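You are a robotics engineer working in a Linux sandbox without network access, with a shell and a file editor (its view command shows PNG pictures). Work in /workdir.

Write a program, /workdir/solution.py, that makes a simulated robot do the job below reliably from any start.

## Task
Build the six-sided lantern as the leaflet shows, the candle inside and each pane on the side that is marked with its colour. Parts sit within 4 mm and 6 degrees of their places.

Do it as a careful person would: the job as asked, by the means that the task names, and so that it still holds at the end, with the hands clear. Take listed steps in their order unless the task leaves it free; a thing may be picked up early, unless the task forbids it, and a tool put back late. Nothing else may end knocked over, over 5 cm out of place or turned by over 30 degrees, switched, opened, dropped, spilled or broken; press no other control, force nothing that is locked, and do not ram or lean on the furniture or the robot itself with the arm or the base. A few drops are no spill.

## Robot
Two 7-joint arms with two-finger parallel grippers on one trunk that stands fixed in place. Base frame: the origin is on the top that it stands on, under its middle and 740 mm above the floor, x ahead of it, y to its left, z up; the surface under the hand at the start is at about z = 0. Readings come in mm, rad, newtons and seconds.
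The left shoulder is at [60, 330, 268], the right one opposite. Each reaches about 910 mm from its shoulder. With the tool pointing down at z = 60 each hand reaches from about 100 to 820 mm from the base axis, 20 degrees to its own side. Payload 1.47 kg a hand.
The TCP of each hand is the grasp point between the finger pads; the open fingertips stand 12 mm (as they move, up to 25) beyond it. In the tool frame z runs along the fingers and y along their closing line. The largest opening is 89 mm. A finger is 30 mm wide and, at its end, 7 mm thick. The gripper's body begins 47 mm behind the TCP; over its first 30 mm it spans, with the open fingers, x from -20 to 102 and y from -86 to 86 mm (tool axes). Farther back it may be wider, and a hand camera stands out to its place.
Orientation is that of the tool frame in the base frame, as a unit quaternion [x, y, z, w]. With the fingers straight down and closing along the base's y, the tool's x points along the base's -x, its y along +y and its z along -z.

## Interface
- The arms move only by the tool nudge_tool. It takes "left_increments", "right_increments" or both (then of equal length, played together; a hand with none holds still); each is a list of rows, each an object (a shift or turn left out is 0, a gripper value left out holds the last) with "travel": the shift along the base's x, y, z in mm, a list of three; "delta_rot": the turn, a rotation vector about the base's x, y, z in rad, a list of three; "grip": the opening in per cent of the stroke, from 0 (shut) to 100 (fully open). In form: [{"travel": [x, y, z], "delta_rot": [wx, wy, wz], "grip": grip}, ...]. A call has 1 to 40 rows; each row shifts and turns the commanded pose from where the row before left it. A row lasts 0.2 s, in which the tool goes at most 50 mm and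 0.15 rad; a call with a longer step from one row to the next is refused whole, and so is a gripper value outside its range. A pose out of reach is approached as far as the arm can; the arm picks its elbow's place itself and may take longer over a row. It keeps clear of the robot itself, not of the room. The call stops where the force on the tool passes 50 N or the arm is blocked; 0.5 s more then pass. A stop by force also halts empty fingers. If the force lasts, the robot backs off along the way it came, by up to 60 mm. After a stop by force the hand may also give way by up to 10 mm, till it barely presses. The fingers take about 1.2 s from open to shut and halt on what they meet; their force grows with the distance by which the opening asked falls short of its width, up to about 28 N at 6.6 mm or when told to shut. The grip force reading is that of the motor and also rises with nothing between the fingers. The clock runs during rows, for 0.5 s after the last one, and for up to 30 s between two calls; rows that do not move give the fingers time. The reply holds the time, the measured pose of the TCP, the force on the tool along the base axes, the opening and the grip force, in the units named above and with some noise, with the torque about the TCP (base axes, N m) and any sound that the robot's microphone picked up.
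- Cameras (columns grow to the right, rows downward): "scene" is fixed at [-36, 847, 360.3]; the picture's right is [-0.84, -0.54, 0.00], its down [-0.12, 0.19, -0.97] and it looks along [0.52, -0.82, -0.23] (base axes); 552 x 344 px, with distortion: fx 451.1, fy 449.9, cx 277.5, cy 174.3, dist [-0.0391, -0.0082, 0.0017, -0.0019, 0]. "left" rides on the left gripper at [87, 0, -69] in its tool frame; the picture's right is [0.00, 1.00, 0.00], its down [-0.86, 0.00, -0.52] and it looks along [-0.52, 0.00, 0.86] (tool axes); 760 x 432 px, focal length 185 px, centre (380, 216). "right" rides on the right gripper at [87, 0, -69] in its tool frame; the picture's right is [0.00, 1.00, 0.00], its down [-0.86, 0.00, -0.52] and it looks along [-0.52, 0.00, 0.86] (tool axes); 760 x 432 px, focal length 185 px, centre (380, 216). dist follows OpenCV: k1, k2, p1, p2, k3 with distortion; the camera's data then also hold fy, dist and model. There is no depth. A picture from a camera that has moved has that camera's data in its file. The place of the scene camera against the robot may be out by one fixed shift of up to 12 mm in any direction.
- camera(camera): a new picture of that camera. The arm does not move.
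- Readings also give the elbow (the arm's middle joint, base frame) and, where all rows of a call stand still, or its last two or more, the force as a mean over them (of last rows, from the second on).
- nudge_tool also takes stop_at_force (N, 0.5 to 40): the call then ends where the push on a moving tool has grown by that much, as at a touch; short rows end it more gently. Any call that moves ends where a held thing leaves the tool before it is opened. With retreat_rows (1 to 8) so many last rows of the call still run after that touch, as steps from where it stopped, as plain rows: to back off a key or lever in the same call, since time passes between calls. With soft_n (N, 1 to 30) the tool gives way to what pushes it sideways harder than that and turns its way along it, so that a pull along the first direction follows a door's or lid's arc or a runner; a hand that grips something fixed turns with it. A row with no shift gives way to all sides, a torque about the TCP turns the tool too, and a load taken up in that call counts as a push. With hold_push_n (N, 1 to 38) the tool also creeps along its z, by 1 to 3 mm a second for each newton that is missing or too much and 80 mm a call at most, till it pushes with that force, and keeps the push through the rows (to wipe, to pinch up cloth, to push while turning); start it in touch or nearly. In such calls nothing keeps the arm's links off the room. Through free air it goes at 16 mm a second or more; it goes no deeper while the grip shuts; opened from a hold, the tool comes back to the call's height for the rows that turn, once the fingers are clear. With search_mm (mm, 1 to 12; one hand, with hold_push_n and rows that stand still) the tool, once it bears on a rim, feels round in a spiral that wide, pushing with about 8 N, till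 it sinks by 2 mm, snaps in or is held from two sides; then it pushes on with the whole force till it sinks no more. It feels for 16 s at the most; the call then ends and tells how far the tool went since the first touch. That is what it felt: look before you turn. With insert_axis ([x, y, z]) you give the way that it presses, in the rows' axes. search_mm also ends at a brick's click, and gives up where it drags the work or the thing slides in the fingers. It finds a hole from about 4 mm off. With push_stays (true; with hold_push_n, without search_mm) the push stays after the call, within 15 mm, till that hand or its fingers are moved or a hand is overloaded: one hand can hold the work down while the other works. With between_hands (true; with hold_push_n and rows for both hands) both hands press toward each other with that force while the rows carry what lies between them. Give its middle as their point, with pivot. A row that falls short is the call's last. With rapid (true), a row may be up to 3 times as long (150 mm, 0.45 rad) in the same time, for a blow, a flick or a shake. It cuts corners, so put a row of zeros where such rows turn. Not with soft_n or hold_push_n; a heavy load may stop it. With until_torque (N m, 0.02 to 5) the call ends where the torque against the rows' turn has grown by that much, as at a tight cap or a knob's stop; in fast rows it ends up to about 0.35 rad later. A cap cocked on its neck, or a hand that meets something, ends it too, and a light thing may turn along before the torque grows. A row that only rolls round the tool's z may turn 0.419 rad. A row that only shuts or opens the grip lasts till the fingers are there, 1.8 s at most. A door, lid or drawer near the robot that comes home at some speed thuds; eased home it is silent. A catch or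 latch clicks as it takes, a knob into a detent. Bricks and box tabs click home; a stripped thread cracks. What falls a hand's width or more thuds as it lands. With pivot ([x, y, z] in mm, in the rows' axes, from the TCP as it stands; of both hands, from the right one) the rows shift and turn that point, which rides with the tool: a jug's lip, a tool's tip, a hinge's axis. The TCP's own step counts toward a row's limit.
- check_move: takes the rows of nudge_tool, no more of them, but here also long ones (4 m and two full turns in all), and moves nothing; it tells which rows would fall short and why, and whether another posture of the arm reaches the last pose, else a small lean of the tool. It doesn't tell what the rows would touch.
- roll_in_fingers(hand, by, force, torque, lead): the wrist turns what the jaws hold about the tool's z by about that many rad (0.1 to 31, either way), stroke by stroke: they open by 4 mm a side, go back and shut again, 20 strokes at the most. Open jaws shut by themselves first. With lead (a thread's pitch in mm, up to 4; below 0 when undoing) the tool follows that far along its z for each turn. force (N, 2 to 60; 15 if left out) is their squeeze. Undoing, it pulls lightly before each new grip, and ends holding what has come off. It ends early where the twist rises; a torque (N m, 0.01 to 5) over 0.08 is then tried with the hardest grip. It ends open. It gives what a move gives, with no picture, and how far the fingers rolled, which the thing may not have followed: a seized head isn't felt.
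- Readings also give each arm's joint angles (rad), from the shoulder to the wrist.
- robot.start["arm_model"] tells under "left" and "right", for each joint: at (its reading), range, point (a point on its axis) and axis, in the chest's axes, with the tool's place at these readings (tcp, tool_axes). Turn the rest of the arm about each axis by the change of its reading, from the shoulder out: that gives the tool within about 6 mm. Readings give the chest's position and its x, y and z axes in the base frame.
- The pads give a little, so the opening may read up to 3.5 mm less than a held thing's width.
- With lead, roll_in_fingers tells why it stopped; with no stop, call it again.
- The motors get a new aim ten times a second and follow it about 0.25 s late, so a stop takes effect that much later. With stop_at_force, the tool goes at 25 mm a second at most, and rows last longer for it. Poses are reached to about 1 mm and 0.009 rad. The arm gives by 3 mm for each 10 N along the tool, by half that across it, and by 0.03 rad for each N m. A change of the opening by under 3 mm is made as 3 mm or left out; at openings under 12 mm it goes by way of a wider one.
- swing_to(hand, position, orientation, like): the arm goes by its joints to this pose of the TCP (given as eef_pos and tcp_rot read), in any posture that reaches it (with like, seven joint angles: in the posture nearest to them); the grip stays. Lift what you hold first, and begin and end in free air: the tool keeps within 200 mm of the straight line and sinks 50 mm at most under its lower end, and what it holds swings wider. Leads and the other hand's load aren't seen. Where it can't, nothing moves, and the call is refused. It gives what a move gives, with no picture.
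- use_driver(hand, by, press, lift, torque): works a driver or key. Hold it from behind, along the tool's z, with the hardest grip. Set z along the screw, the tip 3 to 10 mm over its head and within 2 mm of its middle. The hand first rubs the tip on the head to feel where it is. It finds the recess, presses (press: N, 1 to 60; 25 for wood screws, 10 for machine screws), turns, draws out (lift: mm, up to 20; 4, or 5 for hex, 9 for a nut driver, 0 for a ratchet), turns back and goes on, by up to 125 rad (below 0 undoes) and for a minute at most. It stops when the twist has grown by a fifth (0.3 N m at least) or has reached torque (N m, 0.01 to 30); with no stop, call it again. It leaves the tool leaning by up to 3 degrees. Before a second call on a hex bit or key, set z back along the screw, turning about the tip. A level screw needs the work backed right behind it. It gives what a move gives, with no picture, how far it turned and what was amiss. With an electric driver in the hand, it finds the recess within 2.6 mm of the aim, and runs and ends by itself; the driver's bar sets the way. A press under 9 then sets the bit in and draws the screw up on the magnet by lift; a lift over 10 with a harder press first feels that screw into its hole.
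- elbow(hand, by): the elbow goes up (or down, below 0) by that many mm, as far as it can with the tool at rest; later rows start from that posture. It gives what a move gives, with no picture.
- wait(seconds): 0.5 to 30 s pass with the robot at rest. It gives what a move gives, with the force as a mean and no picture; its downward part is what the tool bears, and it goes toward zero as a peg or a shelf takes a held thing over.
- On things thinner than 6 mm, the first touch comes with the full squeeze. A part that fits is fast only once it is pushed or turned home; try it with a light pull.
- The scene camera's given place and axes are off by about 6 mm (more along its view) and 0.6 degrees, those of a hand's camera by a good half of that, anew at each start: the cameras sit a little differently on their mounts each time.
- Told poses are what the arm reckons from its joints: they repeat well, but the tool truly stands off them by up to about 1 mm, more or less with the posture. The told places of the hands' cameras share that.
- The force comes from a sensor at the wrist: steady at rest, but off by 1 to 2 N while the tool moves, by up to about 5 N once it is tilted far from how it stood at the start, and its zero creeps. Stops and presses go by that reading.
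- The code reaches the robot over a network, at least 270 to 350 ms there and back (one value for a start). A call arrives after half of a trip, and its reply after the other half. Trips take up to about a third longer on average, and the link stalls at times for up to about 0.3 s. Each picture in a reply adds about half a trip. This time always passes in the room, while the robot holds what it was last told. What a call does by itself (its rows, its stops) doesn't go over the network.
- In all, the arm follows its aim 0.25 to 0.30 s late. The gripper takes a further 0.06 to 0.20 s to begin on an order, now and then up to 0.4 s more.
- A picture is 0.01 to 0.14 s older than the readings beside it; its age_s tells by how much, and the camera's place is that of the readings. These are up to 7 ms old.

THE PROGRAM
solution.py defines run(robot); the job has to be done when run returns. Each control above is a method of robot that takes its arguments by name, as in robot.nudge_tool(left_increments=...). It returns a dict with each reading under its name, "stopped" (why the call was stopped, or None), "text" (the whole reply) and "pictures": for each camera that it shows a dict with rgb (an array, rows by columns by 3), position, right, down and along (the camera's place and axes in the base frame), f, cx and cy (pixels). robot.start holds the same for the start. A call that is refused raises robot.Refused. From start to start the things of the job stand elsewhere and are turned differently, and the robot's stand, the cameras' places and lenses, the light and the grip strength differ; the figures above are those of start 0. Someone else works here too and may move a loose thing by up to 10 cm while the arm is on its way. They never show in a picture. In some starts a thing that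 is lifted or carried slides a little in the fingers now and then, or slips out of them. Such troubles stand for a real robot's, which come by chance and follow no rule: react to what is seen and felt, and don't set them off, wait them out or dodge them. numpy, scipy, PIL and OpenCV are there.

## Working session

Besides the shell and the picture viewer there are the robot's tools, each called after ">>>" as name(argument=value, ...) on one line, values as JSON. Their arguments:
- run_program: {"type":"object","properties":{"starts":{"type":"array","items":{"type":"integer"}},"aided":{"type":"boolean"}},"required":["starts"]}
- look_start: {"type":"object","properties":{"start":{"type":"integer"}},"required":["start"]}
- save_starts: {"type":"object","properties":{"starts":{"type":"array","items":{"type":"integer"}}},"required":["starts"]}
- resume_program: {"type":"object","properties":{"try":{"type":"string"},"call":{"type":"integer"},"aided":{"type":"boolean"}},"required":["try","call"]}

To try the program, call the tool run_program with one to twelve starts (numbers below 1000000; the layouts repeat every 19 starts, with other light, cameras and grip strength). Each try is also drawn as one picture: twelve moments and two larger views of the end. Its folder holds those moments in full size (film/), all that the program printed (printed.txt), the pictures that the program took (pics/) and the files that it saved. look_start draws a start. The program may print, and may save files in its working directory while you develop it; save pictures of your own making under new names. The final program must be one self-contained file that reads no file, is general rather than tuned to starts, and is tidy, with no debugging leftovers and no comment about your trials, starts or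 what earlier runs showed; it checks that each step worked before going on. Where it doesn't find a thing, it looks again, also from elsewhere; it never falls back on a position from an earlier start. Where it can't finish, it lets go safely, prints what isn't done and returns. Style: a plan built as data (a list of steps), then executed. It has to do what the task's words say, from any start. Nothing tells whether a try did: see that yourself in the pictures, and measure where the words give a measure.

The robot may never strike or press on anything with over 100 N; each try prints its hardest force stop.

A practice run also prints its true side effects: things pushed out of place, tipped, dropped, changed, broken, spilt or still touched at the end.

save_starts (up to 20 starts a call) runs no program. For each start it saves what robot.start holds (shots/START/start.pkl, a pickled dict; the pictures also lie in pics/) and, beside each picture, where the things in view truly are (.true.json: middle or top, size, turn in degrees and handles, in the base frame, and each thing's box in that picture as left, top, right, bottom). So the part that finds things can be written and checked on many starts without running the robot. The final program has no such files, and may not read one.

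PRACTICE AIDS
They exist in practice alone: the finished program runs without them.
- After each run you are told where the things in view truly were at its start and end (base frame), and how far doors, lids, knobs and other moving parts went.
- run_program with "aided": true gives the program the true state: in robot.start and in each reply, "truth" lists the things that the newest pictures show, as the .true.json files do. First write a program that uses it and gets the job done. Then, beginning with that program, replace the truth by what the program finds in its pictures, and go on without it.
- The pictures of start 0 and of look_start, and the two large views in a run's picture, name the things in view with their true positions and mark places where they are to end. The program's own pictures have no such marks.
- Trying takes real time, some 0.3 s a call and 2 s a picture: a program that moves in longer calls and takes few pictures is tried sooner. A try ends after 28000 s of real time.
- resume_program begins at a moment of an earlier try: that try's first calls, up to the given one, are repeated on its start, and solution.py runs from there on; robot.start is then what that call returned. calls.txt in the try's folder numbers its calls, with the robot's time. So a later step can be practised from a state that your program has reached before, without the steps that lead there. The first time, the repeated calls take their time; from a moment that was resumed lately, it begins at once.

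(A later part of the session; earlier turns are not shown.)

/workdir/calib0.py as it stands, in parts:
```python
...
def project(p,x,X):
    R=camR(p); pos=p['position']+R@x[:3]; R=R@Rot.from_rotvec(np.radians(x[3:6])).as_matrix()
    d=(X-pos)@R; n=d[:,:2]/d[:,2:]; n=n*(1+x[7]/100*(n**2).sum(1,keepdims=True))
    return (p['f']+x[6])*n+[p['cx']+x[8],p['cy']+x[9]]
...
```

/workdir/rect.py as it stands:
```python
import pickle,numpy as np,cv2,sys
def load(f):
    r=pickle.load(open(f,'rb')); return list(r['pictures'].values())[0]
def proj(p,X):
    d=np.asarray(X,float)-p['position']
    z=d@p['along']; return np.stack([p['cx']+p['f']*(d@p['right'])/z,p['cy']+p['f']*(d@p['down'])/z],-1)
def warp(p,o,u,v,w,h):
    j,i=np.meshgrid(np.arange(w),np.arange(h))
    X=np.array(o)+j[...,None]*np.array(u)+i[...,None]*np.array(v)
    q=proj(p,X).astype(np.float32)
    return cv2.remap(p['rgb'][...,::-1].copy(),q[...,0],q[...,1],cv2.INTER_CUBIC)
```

>>> run_program(starts=[8], aided=true)

```text
start 8: the program ran to its end; ended at 74 s after 41 calls; force stops 0; side effects: none; picture: runs/004_start8/film.png
truly, at the start (base frame, mm): lantern plinth middle [350.0, 128.0, 11.0], turned 157.0 degrees; lantern post middle [218.0, 467.0, 70.0], turned -105.0 degrees; lantern post middle [204.0, 414.0, 70.0], turned -105.0 degrees; lantern post middle [190.0, 361.0, 70.0], turned -105.0 degrees; lantern post middle [276.0, 452.0, 70.0], turned -105.0 degrees; lantern post middle [262.0, 399.0, 70.0], turned -105.0 degrees; lantern post middle [248.0, 345.0, 70.0], turned -105.0 degrees; orange pane middle [255.0, -46.0, 62.0], turned -92.0 degrees; green pane middle [310.0, -48.0, 62.0], turned -92.0 degrees; blue pane middle [252.0, -130.0, 62.0], turned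 -92.0 degrees; orange pane middle [362.0, -134.0, 62.0], turned -92.0 degrees; green pane middle [361.0, -49.0, 62.0], turned -92.0 degrees; blue pane middle [307.0, -132.0, 62.0], turned -92.0 degrees; flameless votive middle [178.0, 163.0, 34.0], turned -93.0 degrees; lantern roof middle [428.0, 441.0, 51.0], turned -54.0 degrees; leaflet middle [579.0, 100.0, 133.0], turned -90.0 degrees
truly, at the end (base frame, mm): lantern plinth middle [350.0, 128.0, 11.0], turned 157.0 degrees; lantern post middle [218.0, 467.0, 70.0], turned -105.0 degrees; lantern post middle [204.0, 414.0, 70.0], turned -105.0 degrees; lantern post middle [190.0, 361.0, 70.0], turned -105.0 degrees; lantern post middle [276.0, 452.0, 70.0], turned -105.0 degrees; lantern post middle [262.0, 399.0, 70.0], turned -105.0 degrees; lantern post middle [248.0, 345.0, 70.0], turned -105.0 degrees; orange pane middle [255.0, -46.0, 62.0], turned -92.0 degrees; green pane middle [310.0, -48.0, 62.0], turned -92.0 degrees; blue pane middle [252.0, -130.0, 62.0], turned -92.0 degrees; orange pane middle [362.0, -134.0, 62.0], turned -92.0 degrees; green pane middle [361.0, -49.0, 62.0], turned -92.0 degrees; blue pane middle [307.0, -132.0, 62.0], turned -92.0 degrees; flameless votive middle [178.0, 163.0, 34.0], turned -93.0 degrees; lantern roof middle [428.0, 441.0, 51.0], turned -54.0 degrees; leaflet middle [579.0, 100.0, 133.0], turned -90.0 degrees
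ould fall short': 'row 1 (row 1: joint 2, 4 at its end (1 is at the shoulder); short by 63.0 mm and 0.0 rad; no clear posture reaches the last pose from here; it does with the tool turned by [0.209, 0.157, 0.0] rad about the base axes)', 'truth': [{'name': 'lantern plinth', 'centre': [350.0, 128.0, 11.0], 'size': [164.0, 142.0, 22.0], 'yaw': 157.0, 'tilt': 0, 'foot_top_z': [0.0, 22.0]}, {'name': 'lantern post', 'centre': [218.0, 467.0, 70.0], 'size': [18.0, 18.0, 124.0], 'yaw': -105.0, 'tilt': 0, 'foot_top_z': [8.0, 132.0]}, {'name': 'lantern post', 'centre': [204.0, 414.0, 70.0], 'size': [18.0, 18.0, 124.0], 'yaw': -105.0, 'tilt': 0, 'foot_top_z': [8.0, 132.0]}, {'name': 'lantern post', 'centre': [190.0, 361.0, 70.0], 'size': [18.0, 18.0, 124.0], 'yaw': -105.0, 'tilt': 0, 'foot_top_z': [8.0, 132.0]}, {'name': 'lantern post', 'centre': [276.0, 452.0, 70.0], 'size': [18.0, 18.0, 124.0], 'yaw': -105.0, 'tilt': 0, 'foot_top_z': [8.0, 132.0]}, {'name': 'lantern post', 'centre': [262.0, 399.0, 70.0], 'size': [18.0, 18.0, 124.0], 'yaw': -105.0, 'tilt': 0, 'foot_top_z': [8.0, 132.0]}, {'name': 'lantern post', 'centre': [248.0, 345.0, 70.0], 'size': [18.0, 18.0, 124.0], 'yaw': -105.0, 'tilt': 0, 'foot_top_z': [8.0, 132.0]}, {'name': 'orange pane', 'centre': [255.0, -46.0, 62.0], 'size': [51.0, 4.0, 108.0], 'yaw': -92.0, 'tilt': 2, 'foot_top_z': [8.0, 116.0]}, {'name': 'green pane', 'centre': [310.0, -48.0, 62.0], 'size': [51.0, 4.0, 108.0], 'yaw': -92.0, 'tilt': 2, 'foot_top_z': [8.0, 116.0]}, {'name': 'blue pane', 'centre': [252.0, -130.0, 62.0], 'size': [51.0, 4.0, 108.0], 'yaw': -92.0, 'tilt': 2, 'foot_top_z': [8.0, 116.0]}, {'name': 'orange pane', 'centre': [362.0, -134.0, 62.0], 'size': [51.0, 4.0, 108.0], 'yaw': -92.0, 'tilt': 2, 'foot_top_z': [8.0, 116.0]}, {'name': 'green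 pane', 'centre': [361.0, -49.0, 62.0], 'size': [51.0, 4.0, 108.0], 'yaw': -92.0, 'tilt': 2, 'foot_top_z': [8.0, 116.0]}, {'name': 'blue pane', 'centre': [307.0, -132.0, 62.0], 'size': [51.0, 4.0, 108.0], 'yaw': -92.0, 'tilt': 2, 'foot_top_z': [8.0, 116.0]}, {'name': 'flameless votive', 'centre': [178.0, 163.0, 34.0], 'size': [38.0, 38.0, 68.0], 'yaw': -93.0, 'tilt': 0, 'foot_top_z': [0.0, 68.0]}, {'name': 'lantern roof', 'centre': [428.0, 441.0, 51.0], 'size': [152.0, 132.0, 102.0], 'yaw': -54.0, 'tilt': 0, 'foot_top_z': [0.0, 102.0]}, {'name': 'leaflet', 'centre': [579.0, 100.0, 133.0], 'size': [420.0, 193.0, 265.0], 'yaw': -90.0, 'tilt': 0, 'foot_top_z': [0.0, 265.0]}], 'pictures': {}}
```

```bash
cd /workdir; head -34 runs/004_start8/printed.txt | cut -c1-160
```

```text
mv [ 300. -300.  300.] r [300.1, -300.0, 299.6] F [0.1, 0.1, 0.3] M [0.0, 0.0, 0.01] op 88.8 0.0 J [0.06, -0.84, 0.04, 2.51, 0.03, 1.47, -1.49] t 3.4 
step [200, -250, 0] -90 14 0 [ 0.2 -0.5  0.3] [ 0.16 -0.   -0.05] [0.0, -0.1, -0.2] [-0.812, -0.67, 0.227, 2.48, 0.141, 1.319, 0.899] 7.1
   wait [-0.2 -0.6  0.3] [ 0.08 -0.08  0.11] [0.0, -0.1, -0.1] [-0.813, -0.672, 0.225, 2.48, 0.143, 1.319, 0.899] 8.5
   wait [-0.2 -0.6  0.3] [ 0.08 -0.08  0.11] [0.2, 0.0, 0.1] [-0.813, -0.672, 0.225, 2.48, 0.143, 1.319, 0.899] 10.0
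   wait [-0.2 -0.6  0.3] [ 0.08 -0.08  0.11] [0.0, -0.1, 0.0] [-0.813, -0.672, 0.225, 2.482, 0.143, 1.319, 0.899] 12.9
step [40, -300, -10] -90 14 0 [ 0.4 -0.5  0.3] [-0.11 -0.11 -0.  ] [0.1, 0.1, 0.1] [-0.147, -0.588, 0.517, 2.402, 0.29, 1.276, 0.206] 16.7
   wait [ 0.9 -0.   0.3] [-0.   -0.11 -0.11] [-0.1, -0.1, 0.0] [-0.148, -0.586, 0.517, 2.4, 0.288, 1.276, 0.206] 18.1
   wait [ 0.9 -0.   0.3] [-0.   -0.11 -0.11] [0.0, -0.2, 0.1] [-0.148, -0.586, 0.517, 2.4, 0.288, 1.276, 0.206] 19.6
   wait [ 0.9 -0.   0.4] [-0.   -0.11 -0.11] [0.0, -0.1, -0.2] [-0.148, -0.586, 0.517, 2.4, 0.288, 1.276, 0.206] 22.5
step [0.3, 0, 0] 0 1 0 [ 0.6 -0.   0.3] [-0.   -0.11 -0.11] [0.0, -0.1, 0.0] [-0.148, -0.586, 0.517, 2.4, 0.288, 1.276, 0.206] 23.7
   wait [ 0.6 -0.   0.3] [-0.   -0.11 -0.11] [0.2, -0.1, 0.0] [-0.148, -0.586, 0.517, 2.4, 0.288, 1.276, 0.206] 25.1
step [0.3, 0, 0] 0 1 0 [ 0.3 -0.   0.4] [-0.   -0.11 -0.11] [0.1, 0.1, 0.0] [-0.148, -0.586, 0.517, 2.4, 0.288, 1.276, 0.206] 26.3
   wait [ 0.3 -0.   0.3] [-0.   -0.11 -0.11] [0.1, 0.0, -0.2] [-0.148, -0.586, 0.517, 2.4, 0.288, 1.276, 0.206] 27.8
step [-0.3, 0, 0] 0 1 0 [ 0.6 -0.   0.3] [-0.   -0.11 -0.11] [0.1, -0.1, -0.1] [-0.148, -0.586, 0.517, 2.4, 0.288, 1.276, 0.206] 28.9
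   wait [ 0.6 -0.   0.4] [-0.   -0.11 -0.11] [-0.1, -0.1, 0.0] [-0.148, -0.586, 0.517, 2.4, 0.288, 1.276, 0.206] 30.3
step [0, 0.3, 0] 0 1 0 [ 0.6 -0.3  0.3] [-0.   -0.11 -0.11] [0.2, 0.0, -0.2] [-0.148, -0.586, 0.517, 2.4, 0.288, 1.276, 0.206] 31.4
   wait [ 0.6 -0.3  0.3] [-0.   -0.11 -0.11] [0.0, -0.1, 0.1] [-0.148, -0.586, 0.517, 2.4, 0.288, 1.276, 0.206] 32.9
step [0, 0.5, 0] 0 1 0 [0.6 0.5 0.4] [-0.   -0.11 -0.  ] [0.2, 0.1, 0.0] [-0.148, -0.586, 0.513, 2.402, 0.288, 1.276, 0.202] 34.0
   wait [0.6 0.4 0.4] [-0.   -0.11 -0.11] [0.2, -0.1, 0.0] [-0.148, -0.586, 0.513, 2.402, 0.288, 1.276, 0.202] 35.4
step [0, -1, 0] 0 1 0 [0.5 0.1 0.3] [-0.   -0.11 -0.11] [-0.1, -0.1, -0.1] [-0.147, -0.585, 0.517, 2.4, 0.288, 1.276, 0.206] 36.6
   wait [0.5 0.2 0.3] [-0.   -0.11 -0.11] [0.1, -0.1, 0.1] [-0.147, -0.585, 0.515, 2.4, 0.288, 1.276, 0.206] 38.0
step [1, 0, 0] 0 1 0 [1.  0.1 0.2] [-0.   -0.11 -0.11] [0.2, 0.0, 0.0] [-0.15, -0.579, 0.517, 2.396, 0.286, 1.274, 0.206] 39.2
   wait [1.  0.1 0.1] [-0.   -0.11 -0.11] [0.1, -0.1, 0.0] [-0.148, -0.579, 0.517, 2.396, 0.286, 1.274, 0.206] 40.6
step [0, 0, 0] 0.3 1 0 [1.  0.1 0.1] [ 0.   -0.11  0.16] [0.1, -0.2, 0.0] [-0.152, -0.581, 0.518, 2.396, 0.288, 1.274, 0.213] 41.8
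   wait [1.  0.1 0.1] [ 0.   -0.11  0.16] [0.3, 0.0, 0.0] [-0.15, -0.581, 0.518, 2.396, 0.288, 1.274, 0.213] 43.2
step [0, 0, -30] 0 3 0 [ 0.9  0.1 -0.1] [0.   0.   0.16] [0.0, 0.0, 0.1] [-0.168, -0.567, 0.559, 2.468, 0.312, 1.187, 0.204] 44.7
   wait [0.9 0.1 0.3] [ 0.   -0.11  0.16] [0.1, -0.1, -0.1] [-0.168, -0.569, 0.557, 2.468, 0.312, 1.187, 0.202] 46.1
   wait [0.9 0.1 0.3] [ 0.   -0.11  0.16] [0.3, 0.0, 0.0] [-0.168, -0.569, 0.557, 2.468, 0.312, 1.187, 0.202] 47.6
step [0, 0, -30] 0 6 3 [ 0.8 -0.   0.5] [ 0.   -0.11  0.16] [0.3, -0.2, 0.0] [-0.162, -0.538, 0.583, 2.534, 0.323, 1.091, 0.208] 50.3
   wait [ 0.8 -0.   0.5] [ 0.   -0.11  0.16] [0.3, 0.0, 0.1] [-0.162, -0.538, 0.583, 2.534, 0.323, 1.091, 0.208] 51.7
step [0, 0, -60] 0 12 0 [0.5 0.3 0.5] [ 0.   -0.11  0.16] [-0.1, 0.1, 0.2] [-0.166, -0.431, 0.646, 2.642, 0.332, 0.878, 0.223] 55.1
   wait [0.5 0.4 0.6] [ 0.   -0.11  0.16] [-0.1, -0.1, 0.2] [-0.166, -0.431, 0.646, 2.642, 0.332, 0.878, 0.223] 56.6
step [0, 0, 60] 0 2 0 [ 0.1 -0.   0.4] [ 0.   -0.23  0.16] [0.0, 0.4, 0.1] [-0.147, -0.538, 0.571, 2.536, 0.316, 1.087, 0.213] 58.0
   wait [0.4 0.4 0.3] [ 0.   -0.11  0.16] [0.1, -0.1, -0.1] [-0.148, -0.534, 0.571, 2.536, 0.316, 1.087, 0.213] 59.5
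```

```bash
cd /workdir; python3 -c "
from rect import *
out=[]
for s,c in ((2,'right'),(5,'right'),(7,'right'),(18,'right'),(2,'left'),(7,'left'),(11,'left'),(14,'left')):
    p=pickle.load(open(f'shots/{s}/start.pkl','rb'))['pictures'][c]
    m=warp(p,[1000,1000,0],[0,-4,0],[-4,0,0],500,250)
    for y in range(-1000,1001,200): cv2.line(m,((1000-y)//4,0),((1000-y)//4,249),(0,0,255) if y==0 else (255,255,0),1)
    for x in range(0,1001,200): cv2.line(m,(0,(1000-x)//4),(499,(1000-x)//4),(255,255,0),1)
    cv2.putText(m,f'{s}{c}',(5,245),0,.6,(0,0,255),2); out.append(m)
cv2.imwrite('v.png',np.vstack([np.hstack(out[:4]),np.hstack(out[4:])]))
"
```

```text
(no output)
```

View /workdir/v.png

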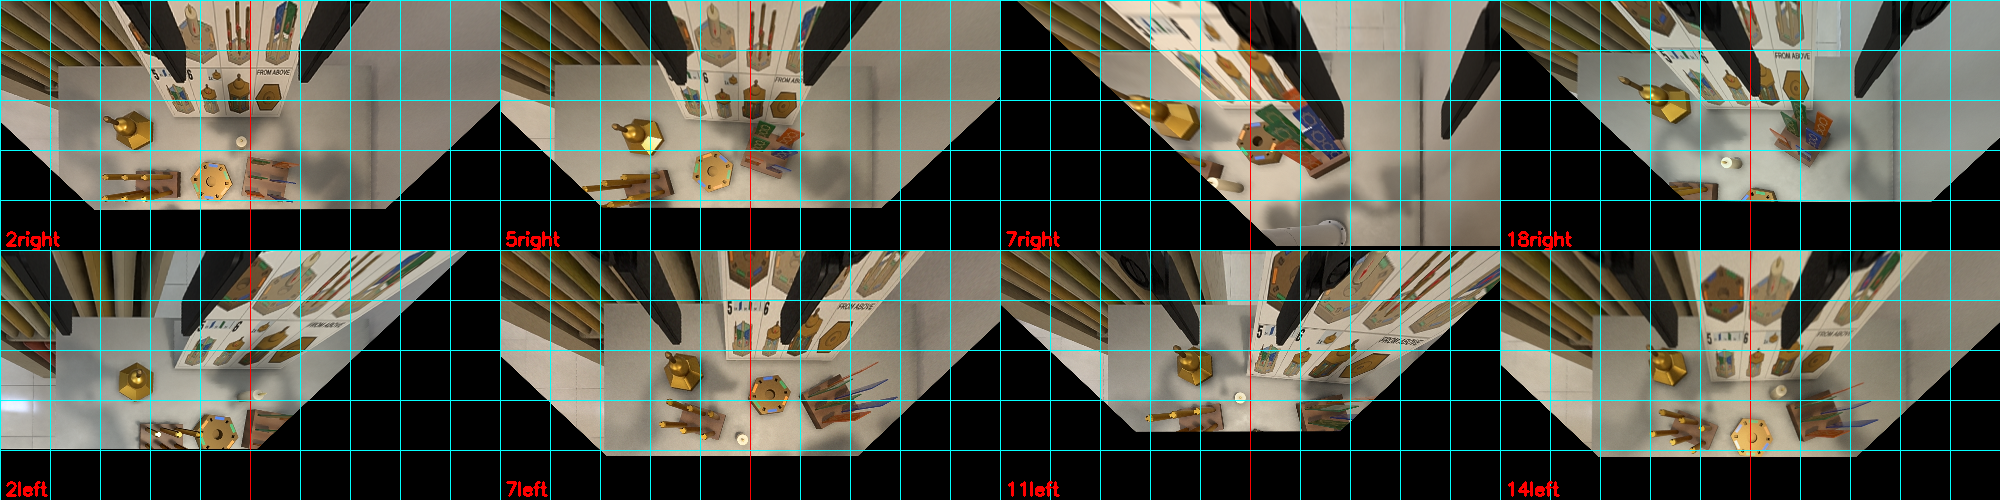

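```bash
cd /workdir; cat > meas.py <<'E'
from calib0 import *
XL=np.array([-0.33,-0.25,-2.84,-0.01,0.77,-0.63,0,0,-.5,-.5])
L=lambda n:load(f'runs/003_start8/{n}.pkl')
def w2(p,x,o,u,v,hw,hh,s,grid=10):
    j,i=np.meshgrid(np.arange(-hw,hw,s),np.arange(hh,-hh,-s))
    X=np.array(o,float)+j[...,None]*np.array(u)+i[...,None]*np.array(v)
    q=project(p,x,X.reshape(-1,3)).reshape(*j.shape,2).astype(np.float32)
    m=cv2.remap(p['rgb'][...,::-1].copy(),q[...,0],q[...,1],cv2.INTER_CUBIC)
    for a in range(-200,201,grid):
        for b in range(-200,201,grid):
            cv2.circle(m,(round((a+hw)/s),round((hh-b)/s)),2 if a==0 or b==0 else 1,(255,255,0),-1)
    return m
def side(p,x,c,zc,hw,hh,s):
    d=np.array(c)-p['position'][:2]; d/=np.linalg.norm(d); return w2(p,x,[*c,zc],[d[1],-d[0],0],[0,0,1],hw,hh,s)
if __name__=='__main__':
    XR=np.r_[np.zeros(8),-.5,-.5]
    a=side(L('post_side0'),XR,(428,441),50,90,60,.2)
    b=side(L('roof_side0'),XR,(178,163),40,45,60,.2)
    c=side(L('roof_side0'),XR,(330,200),340,90,60,.2)
    ang=np.radians(-54); u=[np.cos(ang),np.sin(ang),0]; v=[-np.sin(ang),np.cos(ang),0]
    d=side(L('roof_lo'),XL,(428.5,441.5),60,45,60,.2)
    e=w2(L('roof_side0'),XR,[330,200,289],[1,0,0],[0,1,0],90,90,.3)
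    f=w2(L('roof_hi'),XL,[428.5,441.5,10],u,v,90,90,.3)
    cv2.imwrite('v.png',np.vstack([np.hstack([a,b,f]),np.hstack([c,d,e])]))
E
python3 meas.py
```

```text
(no output)
```

View /workdir/v.png

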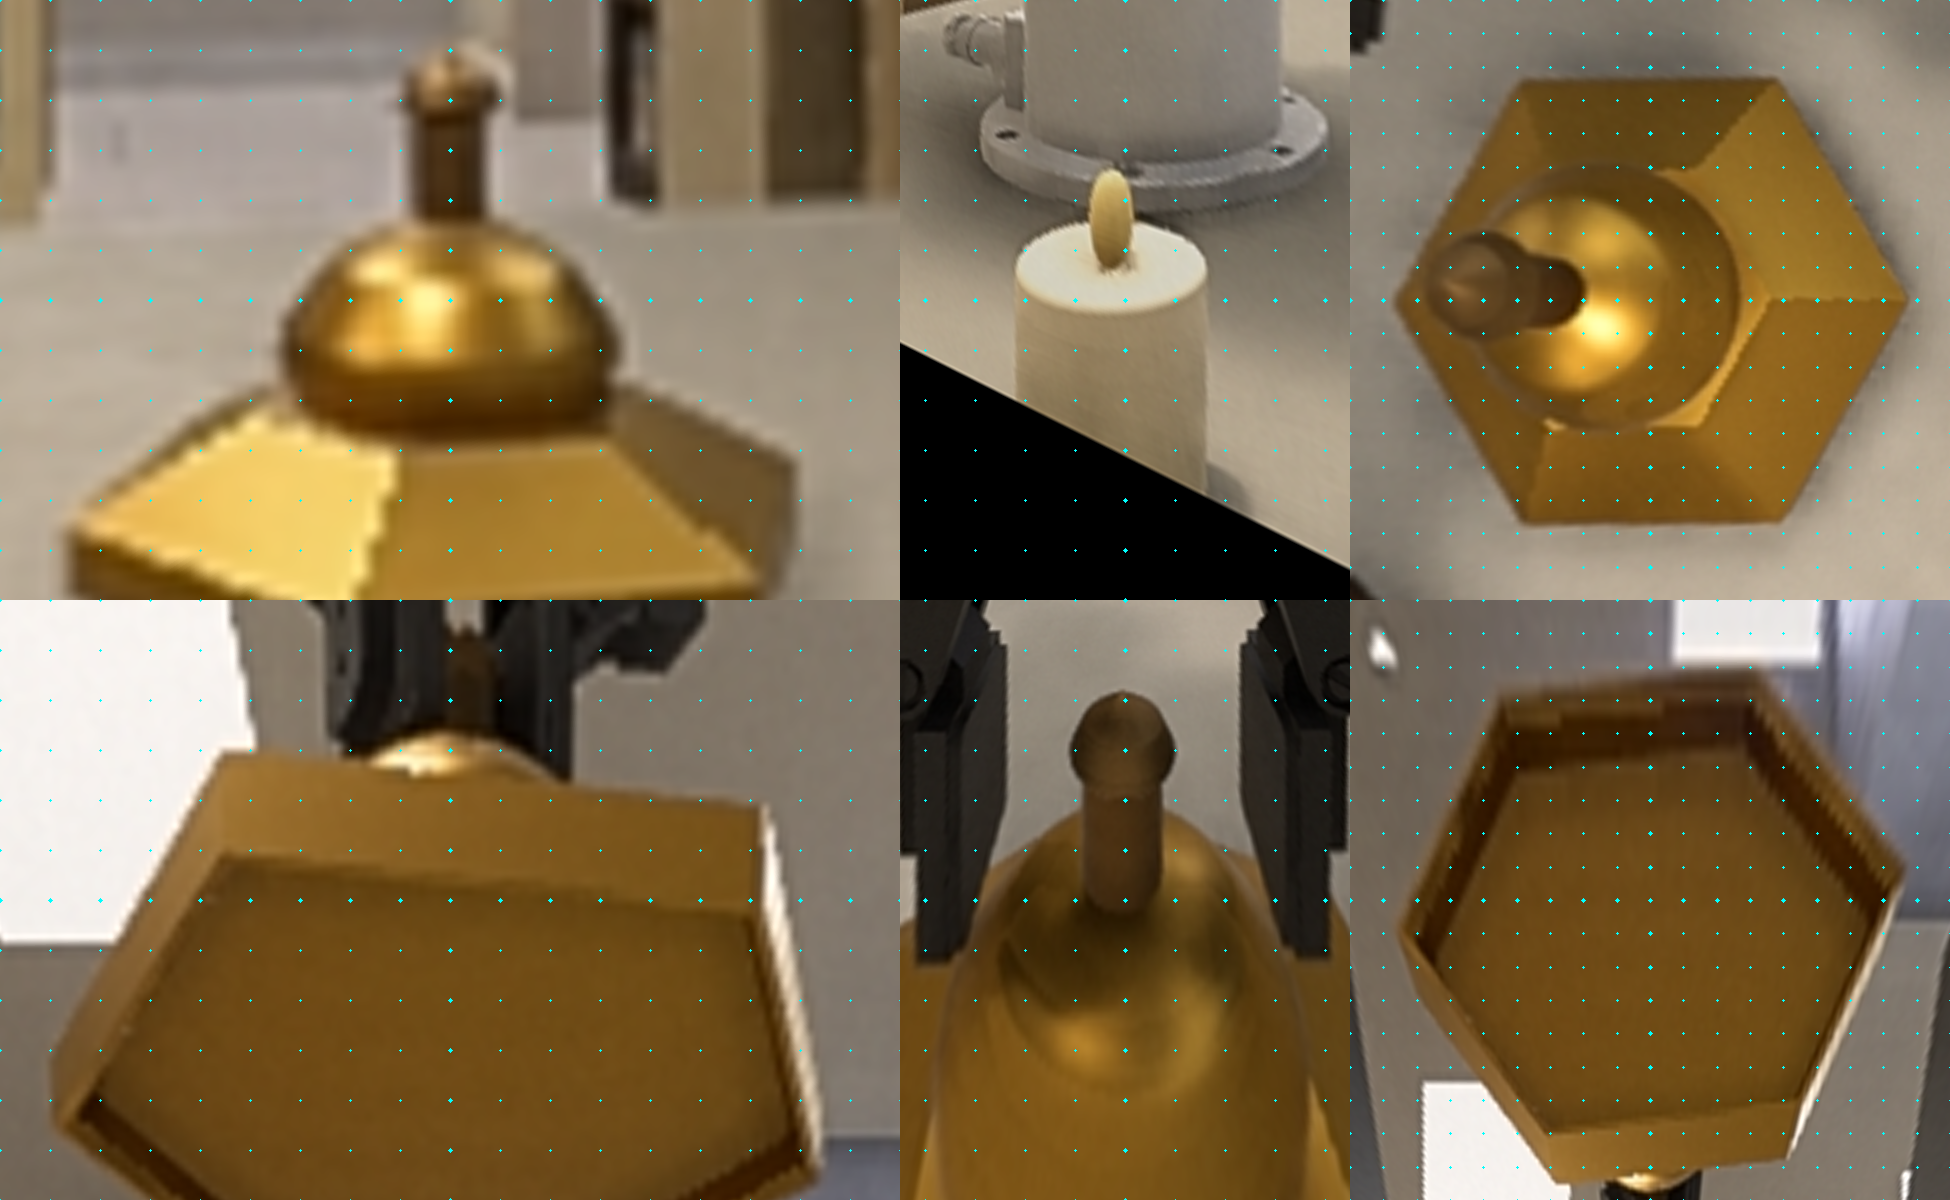

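```bash
mkdir -p /workdir/src; cd /workdir; cat > src/a_head.py <<'E'
"""Builds the six-sided lantern: candle, six posts, six panes, roof.

Every part is found with the hand cameras by fitting its known shape to the pictures. Lengths are in mm, angles
in degrees, and a place is a 4 x 4 matrix in the base frame.
"""
from collections import namedtuple

import cv2
import numpy as np
from scipy.ndimage import gaussian_filter1d
from scipy.spatial import ConvexHull
from scipy.spatial.transform import Rotation


# ---------------------------------------------------------------- places

def place(x=0.0, y=0.0, z=0.0, yaw=0.0):
    return twist([x, y, z, 0, 0, yaw])


def twist(step):
    """The place given by a shift and a rotation vector."""
    return frame(Rotation.from_rotvec(np.array(step[3:], float), degrees=True).as_matrix(), step[:3])


def frame(axes, origin):
    out = np.eye(4)
    out[:3, :3], out[:3, 3] = axes, origin
    return out


def untwist(at):
    return np.r_[at[:3, 3], Rotation.from_matrix(at[:3, :3]).as_rotvec(degrees=True)]


def inverse(at):
    return frame(at[:3, :3].T, -at[:3, :3].T @ at[:3, 3])


def apply(at, points):
    return np.asarray(points, float) @ at[:3, :3].T + at[:3, 3]


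def yaw_of(at):
    return np.degrees(np.arctan2(at[1, 0], at[0, 0]))


def lean_of(at):
    return np.degrees(np.arccos(min(1.0, abs(at[2, 2]))))


def wrap(angle, period=360):
    return (angle + period / 2) % period - period / 2


def gap(a, b):
    """Level distance between two places."""
    return np.linalg.norm(a[:2, 3] - b[:2, 3])


def ring(radius, z, corners=24):
    turn = np.arange(corners) * 2 * np.pi / corners
    return np.column_stack([radius * np.cos(turn), radius * np.sin(turn), np.full(corners, float(z))])


def oblong(x0, x1, half_y, z):
    return np.array([[x0, -half_y, z], [x1, -half_y, z], [x1, half_y, z], [x0, half_y, z]], float)


def block(x, y, z):
    return np.array([[a, b, c] for a in x for b in y for c in z], float)

E
cat > src/b_shapes.py <<'E'

# ---------------------------------------------------------------- the kit

class Shape:
    """A rigid thing in its own frame: sharp edges, round rods, convex solids and patches of known colour."""

    def __init__(self):
        self.edges = np.zeros((0, 2, 3))
        self.rods, self.solids, self.patches = [], [], []

    def line(self, a, b, spacing=4.0):
        a, b = np.array(a, float), np.array(b, float)
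        length = np.linalg.norm(b - a)
        count = max(1, round(length / spacing))
        points = a + (b - a) * ((np.arange(count) + 1) / (count + 1))[:, None]
        self.edges = np.vstack([self.edges, np.stack([points, np.tile((b - a) / length, (count, 1))], 1)])
        return self

    def loop(self, corners, spacing=4.0):
        for a, b in zip(corners, np.roll(corners, -1, 0)):
            self.line(a, b, spacing)
        return self

    def rod(self, radius, low, high):
        self.rods.append((np.eye(4), radius, low, high))
        return self

    def solid(self, *corners):
        corners = np.vstack(corners)
        self.solids.append((corners, np.unique(ConvexHull(corners).equations.round(5), axis=0)))
        return self

    def patch(self, colour, points, weight=1.0):
        self.patches.append((colour, np.array(points, float), weight))
        return self

    def add(self, other, at):
        moved = np.stack([apply(at, other.edges[:, 0]), other.edges[:, 1] @ at[:3, :3].T], 1)
        self.edges = np.vstack([self.edges, moved])
        self.rods += [(at @ rod[0], *rod[1:]) for rod in other.rods]
        self.solids += [(apply(at, corners), faces @ inverse(at)) for corners, faces in other.solids]
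        self.patches += [(colour, apply(at, points), weight) for colour, points, weight in other.patches]
        return self

    def outline(self, eye):
        """Points and directions of all the edges, with the rods' outlines as seen from the eye."""
        found = [self.edges]
        for at, radius, low, high in self.rods:
            x, y, _ = apply(inverse(at), eye)
            if np.hypot(x, y) > 1.5 * radius:
                for side in (-1, 1):
                    turn = np.arctan2(y, x) + side * np.arccos(radius / np.hypot(x, y))
                    spot = radius * np.cos(turn), radius * np.sin(turn)
                    found.append(Shape().line(*apply(at, [(*spot, low), (*spot, high)])).edges)
        found = np.vstack(found)
        return found[:, 0], found[:, 1]


DECK = 22.0                 # top of the plinth and of the post holder
POST_CIRCLE = 60.2
POST_LENGTH, TENON = 124.0, 14.0
PANE_WIDTH, PANE_HEIGHT = 51.0, 108.0
SLOT_FLOOR = 8.0            # where posts and panes stand in their holders
CANDLE_HEIGHT, RECESS_FLOOR = 48.0, 10.0
ROOF_SKIRT = 9.0
POST_TOP = DECK + POST_LENGTH - TENON

SIDE_COLOURS = ("orange", "green", "blue") * 2
SOCKETS = [place(yaw=60 * k) @ place(POST_CIRCLE, 0, DECK - TENON) for k in range(6)]
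SIDES = [place(yaw=60 * k + 30) @ place(POST_CIRCLE * np.cos(np.pi / 6), 0, DECK, 90) for k in range(6)]
POST_SLOTS = [place(x, y, SLOT_FLOOR) for y in (30, -30) for x in (55, 0, -55)]
PANE_SLOTS = [place(x, y, SLOT_FLOOR) for x in (-42, 42) for y in (-53, 0, 53)]


def plinth_shape():
    shape = Shape().loop(ring(80.35, DECK, 6)).loop(ring(19.75, DECK, 36))
    shape.solid(ring(80.35, DECK, 6), ring(82, 0, 6))
    for k, colour in enumerate(SIDE_COLOURS):
        corner, side = place(yaw=60 * k), place(yaw=60 * k + 30)
        shape.loop(apply(corner, oblong(53.4, 67.0, 5.3, DECK)), 3)
        shape.loop(apply(side, oblong(56.7, 66.85, 17.15, DECK)), 3)
        shape.patch(colour, apply(side, block([61.8], [-12, -4, 4, 12], [DECK])), 2)
        shape.patch("warm", apply(corner, [(30, 0, DECK), (45, 0, DECK), (40, 23, DECK), (72, 0, DECK)]))
        shape.patch("table", apply(side, block([82], [-30, -10, 10, 30], [0])))
    return shape


def post_shape():
    shape = Shape().rod(9, TENON, POST_LENGTH - 2).loop(ring(9, POST_LENGTH - 1.8))
    shape.solid(ring(9, TENON, 12), ring(9, POST_LENGTH - 1.8, 12), ring(7.3, POST_LENGTH, 12))
    return shape.patch("brass", block([0], [0], [45, 70, 95, 120]), 0.5)


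def pane_shape():
    half = PANE_WIDTH / 2
    shape = Shape().solid(block([-half, half], [-2, 2], [0, PANE_HEIGHT]))
    for y in (-2, 2):
        shape.loop([(-half, y, 0), (half, y, 0), (half, y, PANE_HEIGHT), (-half, y, PANE_HEIGHT)])
    return shape.patch("glass", block([-18, 18], [0], [55, 95]), 0.5)


def holder_shape(half_x, half_y, top):
    shape = Shape().loop(oblong(-half_x, half_x, half_y, top), 3)
    shape.solid(block([-half_x, half_x], [-half_y, half_y], [0, top]))
    for colour, grow, z in (("wood", -7, top), ("table", 9, 0)):
        rim = Shape().loop(oblong(-half_x - grow, half_x + grow, half_y + grow, z), 20)
        shape.patch(colour, rim.edges[:, 0])
    return shape


def candle_shape():
    shape = Shape().rod(19, 4, CANDLE_HEIGHT).loop(ring(19, CANDLE_HEIGHT, 36))
    shape.solid(ring(19, 0), ring(19, CANDLE_HEIGHT)).solid(ring(4, CANDLE_HEIGHT, 6), ring(4, 68, 6))
    return shape.patch("cream", ring(13, CANDLE_HEIGHT, 12))


def roof_shape():
    shape = Shape().loop(ring(76, 14, 6), 3).rod(8, 70, 88)
    shape.solid(ring(76, 0, 6), ring(76, 14, 6), ring(42, 32, 6))
    shape.solid(ring(34, 32, 12), ring(34, 45, 12), ring(24, 60, 12), ring(8, 68, 12))
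    shape.solid(ring(8, 68, 12), ring(10, 92, 12), ring(3, 102, 12))
    for k in range(6):
        shape.patch("brass", apply(place(yaw=60 * k), [(66, 0, 18), (50, 29, 18), (45, 0, 30), (15, 0, 64)]))
        shape.patch("table", apply(place(yaw=60 * k + 30), block([76], [-28, 0, 28], [0])))
    return shape


PLINTH, POST, PANE, CANDLE, ROOF = plinth_shape(), post_shape(), pane_shape(), candle_shape(), roof_shape()
POST_HOLDER, PANE_HOLDER = holder_shape(80, 50, DECK), holder_shape(80, 75, 24)


def gripper_shape(opening):
    """The hand in its tool frame."""
    shape = Shape().solid(block([-38, 38], [-52, 52], [-150, -47])).solid(block([70, 106], [-22, 22], [-105, -71]))
    inner, tip = opening / 2, 25 - 13 * (opening / 89) ** 2
    for side in (-1, 1):
        shape.solid(block([-16, 16], [side * inner, side * (inner + 8)], [tip]),
                    block([-17, 17], [side * inner, side * (inner + 17)], [tip - 42]))
        shape.solid(block([-20, 20], [side * (inner + 3), side * (inner + 30)], [tip - 40]),
                    block([-20, 20], [side * 10, side * (inner + 42)], [-60]))
    return shape

E
cat > src/c_vision.py <<'E'

# ---------------------------------------------------------------- seeing

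CAMERA_IN_TOOL = frame(Rotation.from_euler("y", -31.1, degrees=True).as_matrix() @ place(yaw=90)[:3, :3], [87, 0, -69])
Fit = namedtuple("Fit", "at share count spread")


class View:
    """A picture of a hand camera. The mount is that camera's offset from its told place."""

    def __init__(self, picture, mount, opening):
        self.rgb = np.asarray(picture["rgb"], np.float32)
        self.focal = picture["f"]
        self.centre = np.array([picture["cx"], picture["cy"]]) - 0.5
        axes = Rotation.from_matrix(np.column_stack([picture[k] for k in ("right", "down", "along")])).as_matrix()
        self.told = frame(axes, picture["position"])
        self.tool = self.told @ inverse(CAMERA_IN_TOOL)
        self.mount = mount
        self.gripper = Shape().add(gripper_shape(opening), self.tool)

    @property
    def camera(self):
        return self.told @ self.mount

    def pixels(self, points):
        seen = apply(inverse(self.camera), points)
        return self.focal * seen[..., :2] / np.maximum(seen[..., 2:], 1.0) + self.centre

    def sample(self, pixels, image=None):
        pixels = pixels.astype(np.float32)
        return cv2.remap(self.rgb if image is None else image, pixels[..., 0], pixels[..., 1], cv2.INTER_LINEAR)

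    def inside(self, pixels, border=4):
        return ((pixels > border) & (pixels < np.array(self.rgb.shape[1::-1]) - 1 - border)).all(-1)

    def hidden(self, points, shape, margin):
        """Which points lie behind the shape's solids, grown by the margin."""
        eye = self.camera[:3, 3]
        out = np.zeros(len(points), bool)
        for _, faces in shape.solids:
            start = points @ faces[:, :3].T + faces[:, 3] - margin
            end = faces[:, :3] @ eye + faces[:, 3] - margin
            crossing = start / np.where(start == end, 1e-9, start - end)
            enter = np.where((start > 0) & (end <= 0), crossing, 0).max(1)
            leave = np.where((start <= 0) & (end > 0), crossing, 1).min(1)
            out |= (enter < leave) & ~((start > 0) & (end > 0)).any(1)
        return out

    def shows(self, points, own, others):
        free = self.inside(self.pixels(points)) & ~self.hidden(points, self.gripper, 1.0)
        return free & ~self.hidden(points, own, -0.4) & ~self.hidden(points, others, 1.5)


class Probe:
    """The contrast across each visible edge point of a shape in one view, and how those points move with it."""
    STEP = 0.25

    def __init__(self, view, shape, at, others, reach):
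        points, directions = shape.outline(apply(inverse(at), view.camera[:3, 3]))
        shown = view.shows(apply(at, points), Shape().add(shape, at), others)
        points, directions = points[shown], directions[shown]
        to_camera = inverse(view.camera) @ at
        seen, along = apply(to_camera, points), directions @ to_camera[:3, :3].T
        plane = np.cross(seen, along)
        plane /= np.linalg.norm(plane[:, :2], axis=1, keepdims=True) + 1e-9
        slope = plane * view.focal / seen[:, 2:]
        own = slope @ to_camera[:3, :3]
        self.by_place = np.hstack([own, np.radians(np.cross(points, own))])
        self.by_mount = -np.hstack([slope, np.radians(np.cross(seen, slope))])
        self.offsets = np.arange(-reach - 1.5, reach + 1.6, self.STEP)
        self.contrast = np.zeros((len(points), len(self.offsets)))
        if len(points):
            rays = view.pixels(apply(at, points))[:, None] + self.offsets[:, None] * plane[:, None, :2]
            change = gaussian_filter1d(view.sample(rays), 0.5 / self.STEP, axis=1, order=1) / self.STEP
            self.contrast = np.linalg.norm(change, axis=2)

    def support(self, steps):
        """How well the edges would lie on contrast after each of these small steps of the shape."""
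        peaks = self.contrast - gaussian_filter1d(self.contrast, 2.0 / self.STEP, axis=1, mode="nearest")
        peaks = np.maximum(peaks, 0)
        peaks = gaussian_filter1d(peaks / (peaks + 4), 0.6 / self.STEP, axis=1)
        index = np.rint((steps @ self.by_place.T - self.offsets[0]) / self.STEP).astype(int)
        return peaks[np.arange(len(peaks)), np.clip(index, 0, len(self.offsets) - 1)].sum(1)

    def nearest(self, reach):
        """The offset in pixels of the picture's edge from each point, and whether there is such an edge."""
        before, here, after = self.contrast[:, :-2], self.contrast[:, 1:-1], self.contrast[:, 2:]
        offsets = self.offsets[1:-1]
        merit = np.sqrt(here) * np.exp(-0.5 * (offsets / reach) ** 2) * ((here > before) & (here >= after) & (here > 5))
        pick = np.arange(len(merit)), merit.argmax(1)
        bend = np.minimum(before[pick] - 2 * here[pick] + after[pick], -1e-6)
        offset = offsets[pick[1]] + self.STEP * np.clip((before[pick] - after[pick]) / (2 * bend), -1, 1)
        return offset, merit[pick] > 0


ON_TABLE = np.array([20, 20, 0, 0, 0, 20.0])


def snap(views, shape, at, others, span):
    """The place with the best edge support on a grid that reaches that far along and about each own axis."""
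    axes = [np.linspace(-s, s, 13) if s else [0.0] for s in span]
    steps = np.stack(np.meshgrid(*axes), -1).reshape(-1, 6)
    support = sum(Probe(view, shape, at, others, 16).support(steps) for view in views)
    return at @ twist(steps[np.argmax(support)])


def fit(views, shape, at, others, freedom=ON_TABLE, mount_freedom=np.zeros(6), reaches=(2.5, 1.5, 1.0, 1.0)):
    """Moves the shape, and the camera's mount if that is given freedom, till its edges lie on those in the views."""
    freedom = np.r_[freedom, mount_freedom]
    free = freedom > 0
    prior, total = np.diag(1 / freedom[free] ** 2), np.zeros(free.sum())
    for reach in reaches:
        probes = [Probe(view, shape, at, others, 2 * reach) for view in views]
        offset, found = np.hstack([probe.nearest(reach) for probe in probes])
        slopes = np.vstack([np.hstack([probe.by_place, probe.by_mount]) for probe in probes])[:, free]
        step = np.zeros(12)
        for _ in range(6):
            miss = offset - slopes @ step[free]
            weight = found / (1 + (miss / (0.4 * reach)) ** 2)
            information = (slopes.T * weight) @ slopes + prior
            step[free] = np.linalg.solve(information, (slopes.T * weight) @ offset - prior @ total)
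        total += step[free]
        at = at @ twist(step[:6])
        for view in views:
            view.mount = view.mount @ twist(step[6:])
    spread = np.zeros(12)
    spread[free] = np.sqrt(np.diag(np.linalg.inv(information)))
    return Fit(at, (found * (abs(miss) < 0.8)).sum() / max(1, len(miss)), len(miss), spread[:6])

E
cat > dev.py <<'E'
import pickle,glob,sys,os,json
for f in sorted(glob.glob('/workdir/src/[a-y]_*.py')): exec(compile(open(f).read(),f,'exec'))
np.set_printoptions(precision=2,suppress=True,linewidth=200)
def pose_str(at): return '%.2f %.2f %.2f yaw %.2f lean %.2f'%(*at[:3,3],yaw_of(at),lean_of(at))
def draw(view,items,others=None,k=2,grip=False):
    m=cv2.resize(view.rgb[...,::-1].astype(np.uint8),None,fx=k,fy=k,interpolation=cv2.INTER_CUBIC)
    for shape,at in items:
        p,_=shape.outline(apply(inverse(at),view.camera[:3,3])); p=apply(at,p)
        ok=view.shows(p,Shape().add(shape,at),others or Shape())
        for q in view.pixels(p[ok]): cv2.circle(m,tuple(np.rint(((q+.5)*k-.5)*4).astype(int).tolist()),2,(255,255,0),-1,cv2.LINE_AA,2)
    if grip:
        for c,_ in view.gripper.solids[2:]:
            cv2.polylines(m,[cv2.convexHull(np.rint(view.pixels(c)*k).astype(np.int32))],True,(0,0,255))
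    return m
def crop(view,m,pts,k,size=(500,400)):
    q=view.pixels(np.atleast_2d(pts)).mean(0)*k
    return cv2.getRectSubPix(m,size,(float(round(q[0]))+.5,float(round(q[1]))+.5))
def tile(ims,n,name='/workdir/v.png'):
    ims=list(ims)
    while len(ims)%n: ims.append(ims[0]*0)
    cv2.imwrite(name,np.vstack([np.hstack(ims[i:i+n]) for i in range(0,len(ims),n)]))
E
cat > t1.py <<'E'
exec(open('dev.py').read())
import time
def V(n,mount=np.eye(4)):
    r=pickle.load(open(f'runs/003_start8/{n}.pkl','rb')); h,p=list(r['pictures'].items())[0]
    return View(p,mount,r['read'][h+'_opening'])
vs=[V(f'plinth{i}') for i in range(5)]
print([untwist(place(yaw=0)@v.tool)[:3] for v in vs], [lean_of(v.tool) for v in vs])
t=time.time()
f=fit(vs,PLINTH,place(350,128,0,157),Shape(),mount_freedom=np.array([3,3,3,.6,.6,.6]),reaches=(6,4,2.5,1.5,1,1))
M=vs[0].mount; print(pose_str(f.at),f[1:],untwist(M),time.time()-t)
for v in vs: g=fit([v],PLINTH,snap([v],PLINTH,place(353,125,0,160),Shape(),[6,6,0,0,0,6]),Shape()); print(pose_str(g.at),g[1:])
H=Shape().add(POST_HOLDER,np.eye(4))
for s in POST_SLOTS: H.add(POST,s)
ims=[]
for n in ['post_hi','post_mid','post_lo']:
    v=V(n,M); g=fit([v],H,snap([v],H,place(233,406,0,-105),Shape(),[6,6,0,0,0,6]),Shape()); print(n,pose_str(g.at),g[1:])
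    for s in POST_SLOTS: u=fit([v],POST,g.at@s,Shape(),freedom=[3,3,0,0,0,0]); print('   ',untwist(inverse(g.at)@u.at)[:2],u[1:3],end='')
    print()
ims.append(draw(v,[(H,g.at)],grip=True)[200:,400:1200])
for n in ['roof_hi','roof_lo','roof_grip']:
    v=V(n,M); g=fit([v],ROOF,snap([v],ROOF,place(428,441,0,-54),Shape(),[6,6,0,0,0,6]),Shape()); print(n,pose_str(g.at),g[1:])
ims.append(draw(v,[(ROOF,g.at)],grip=True)[200:,400:1200])
v=vs[0]; ims.append(draw(v,[(PLINTH,f.at)],grip=True)[200:,400:1200])
v=V('pane_grip'); ims.append(draw(v,[(PANE_HOLDER,place(306,-90,0,-92))],grip=True)[200:,400:1200])
tile(ims,2)
E
python3 t1.py
```

```text
[array([351.1 ,  98.23, 120.21]), array([351.37,  87.84,  50.28]), array([310.36, 127.78,  49.83]), array([351.06, 168.  ,  50.32]), array([351.52, 127.87, 100.96])] [np.float64(0.2303246068708819), np.float64(0.5896289330789742), np.float64(0.28770096956354757), np.float64(0.24937739465209235), np.float64(0.21615992353636987)]
350.00 128.01 0.00 yaw 157.00 lean 0.00 (np.float64(0.0), 0, array([20., 20.,  0.,  0.,  0., 20.])) [ 0.07  0.01 -0.01 -0.   -0.   -0.  ] 0.053503990173339844
349.46 127.45 0.00 yaw 156.05 lean 0.00 (np.float64(0.7060185185185185), 432, array([0.1 , 0.09, 0.  , 0.  , 0.  , 0.11]))
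348.75 127.21 0.00 yaw 155.97 lean 0.00 (np.float64(0.32211538461538464), 416, array([0.09, 0.06, 0.  , 0.  , 0.  , 0.1 ]))
349.17 128.98 0.00 yaw 155.39 lean 0.00 (np.float64(0.3325301204819277), 415, array([0.06, 0.08, 0.  , 0.  , 0.  , 0.09]))
351.89 129.52 0.00 yaw 156.03 lean 0.00 (np.float64(0.32057416267942584), 418, array([0.07, 0.06, 0.  , 0.  , 0.  , 0.07]))
352.09 126.64 0.00 yaw 156.17 lean 0.00 (np.float64(0.6111111111111112), 432, array([0.1 , 0.1 , 0.  , 0.  , 0.  , 0.12]))
post_hi 233.85 408.76 0.00 yaw -105.50 lean 0.00 (np.float64(0.7127659574468085), 564, array([0.11, 0.14, 0.  , 0.  , 0.  , 0.13]))
    [53.59 30.75] (np.float64(0.9358974358974359), 78)    [-0.48 30.45] (np.float64(0.8589743589743589), 78)    [-54.74  30.47] (np.float64(0.5769230769230769), 78)    [ 53.72 -27.93] (np.float64(0.7307692307692307), 78)    [  0.77 -31.89] (np.float64(0.972972972972973), 37)    [-54.33 -28.83] (np.float64(0.7051282051282052), 78)
post_mid 233.66 408.50 0.00 yaw -105.49 lean 0.00 (np.float64(0.6791666666666667), 480, array([0.1 , 0.13, 0.  , 0.  , 0.  , 0.12]))
    [52.85 31.05] (np.float64(0.7564102564102564), 78)    [-0.78 31.09] (np.float64(0.8076923076923077), 78)    [-54.86  30.89] (np.float64(0.717948717948718), 78)    [ 55.86 -31.08] (np.float64(0.6491228070175439), 57)    [ -0.02 -30.61] (np.float64(1.0), 12)    [-54.5  -27.98] (np.float64(0.717948717948718), 78)
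post_lo 233.11 408.16 0.00 yaw -105.50 lean 0.00 (np.float64(0.6957746478873239), 355, array([0.09, 0.13, 0.  , 0.  , 0.  , 0.11]))
    [56.47 28.64] (np.float64(0.8309859154929577), 71)    [ 0.73 28.44] (np.float64(0.8627450980392157), 51)    [-54.89  27.87] (np.float64(0.6216216216216216), 74)    [ 53.98 -29.91] (np.float64(0.9393939393939394), 33)    [  0. -30.] (np.float64(0.0), 0)    [-54.58 -31.11] (np.float64(0.4230769230769231), 52)
roof_hi 430.42 441.53 0.00 yaw -54.50 lean 0.00 (np.float64(0.8466666666666667), 150, array([0.18, 0.21, 0.  , 0.  , 0.  , 0.35]))
roof_lo 429.23 441.02 0.00 yaw -54.72 lean 0.00 (np.float64(0.7), 110, array([0.13, 0.15, 0.  , 0.  , 0.  , 0.28]))
roof_grip 430.49 441.81 0.00 yaw -54.54 lean 0.00 (np.float64(0.6956521739130435), 115, array([0.13, 0.15, 0.  , 0.  , 0.  , 0.27]))
```

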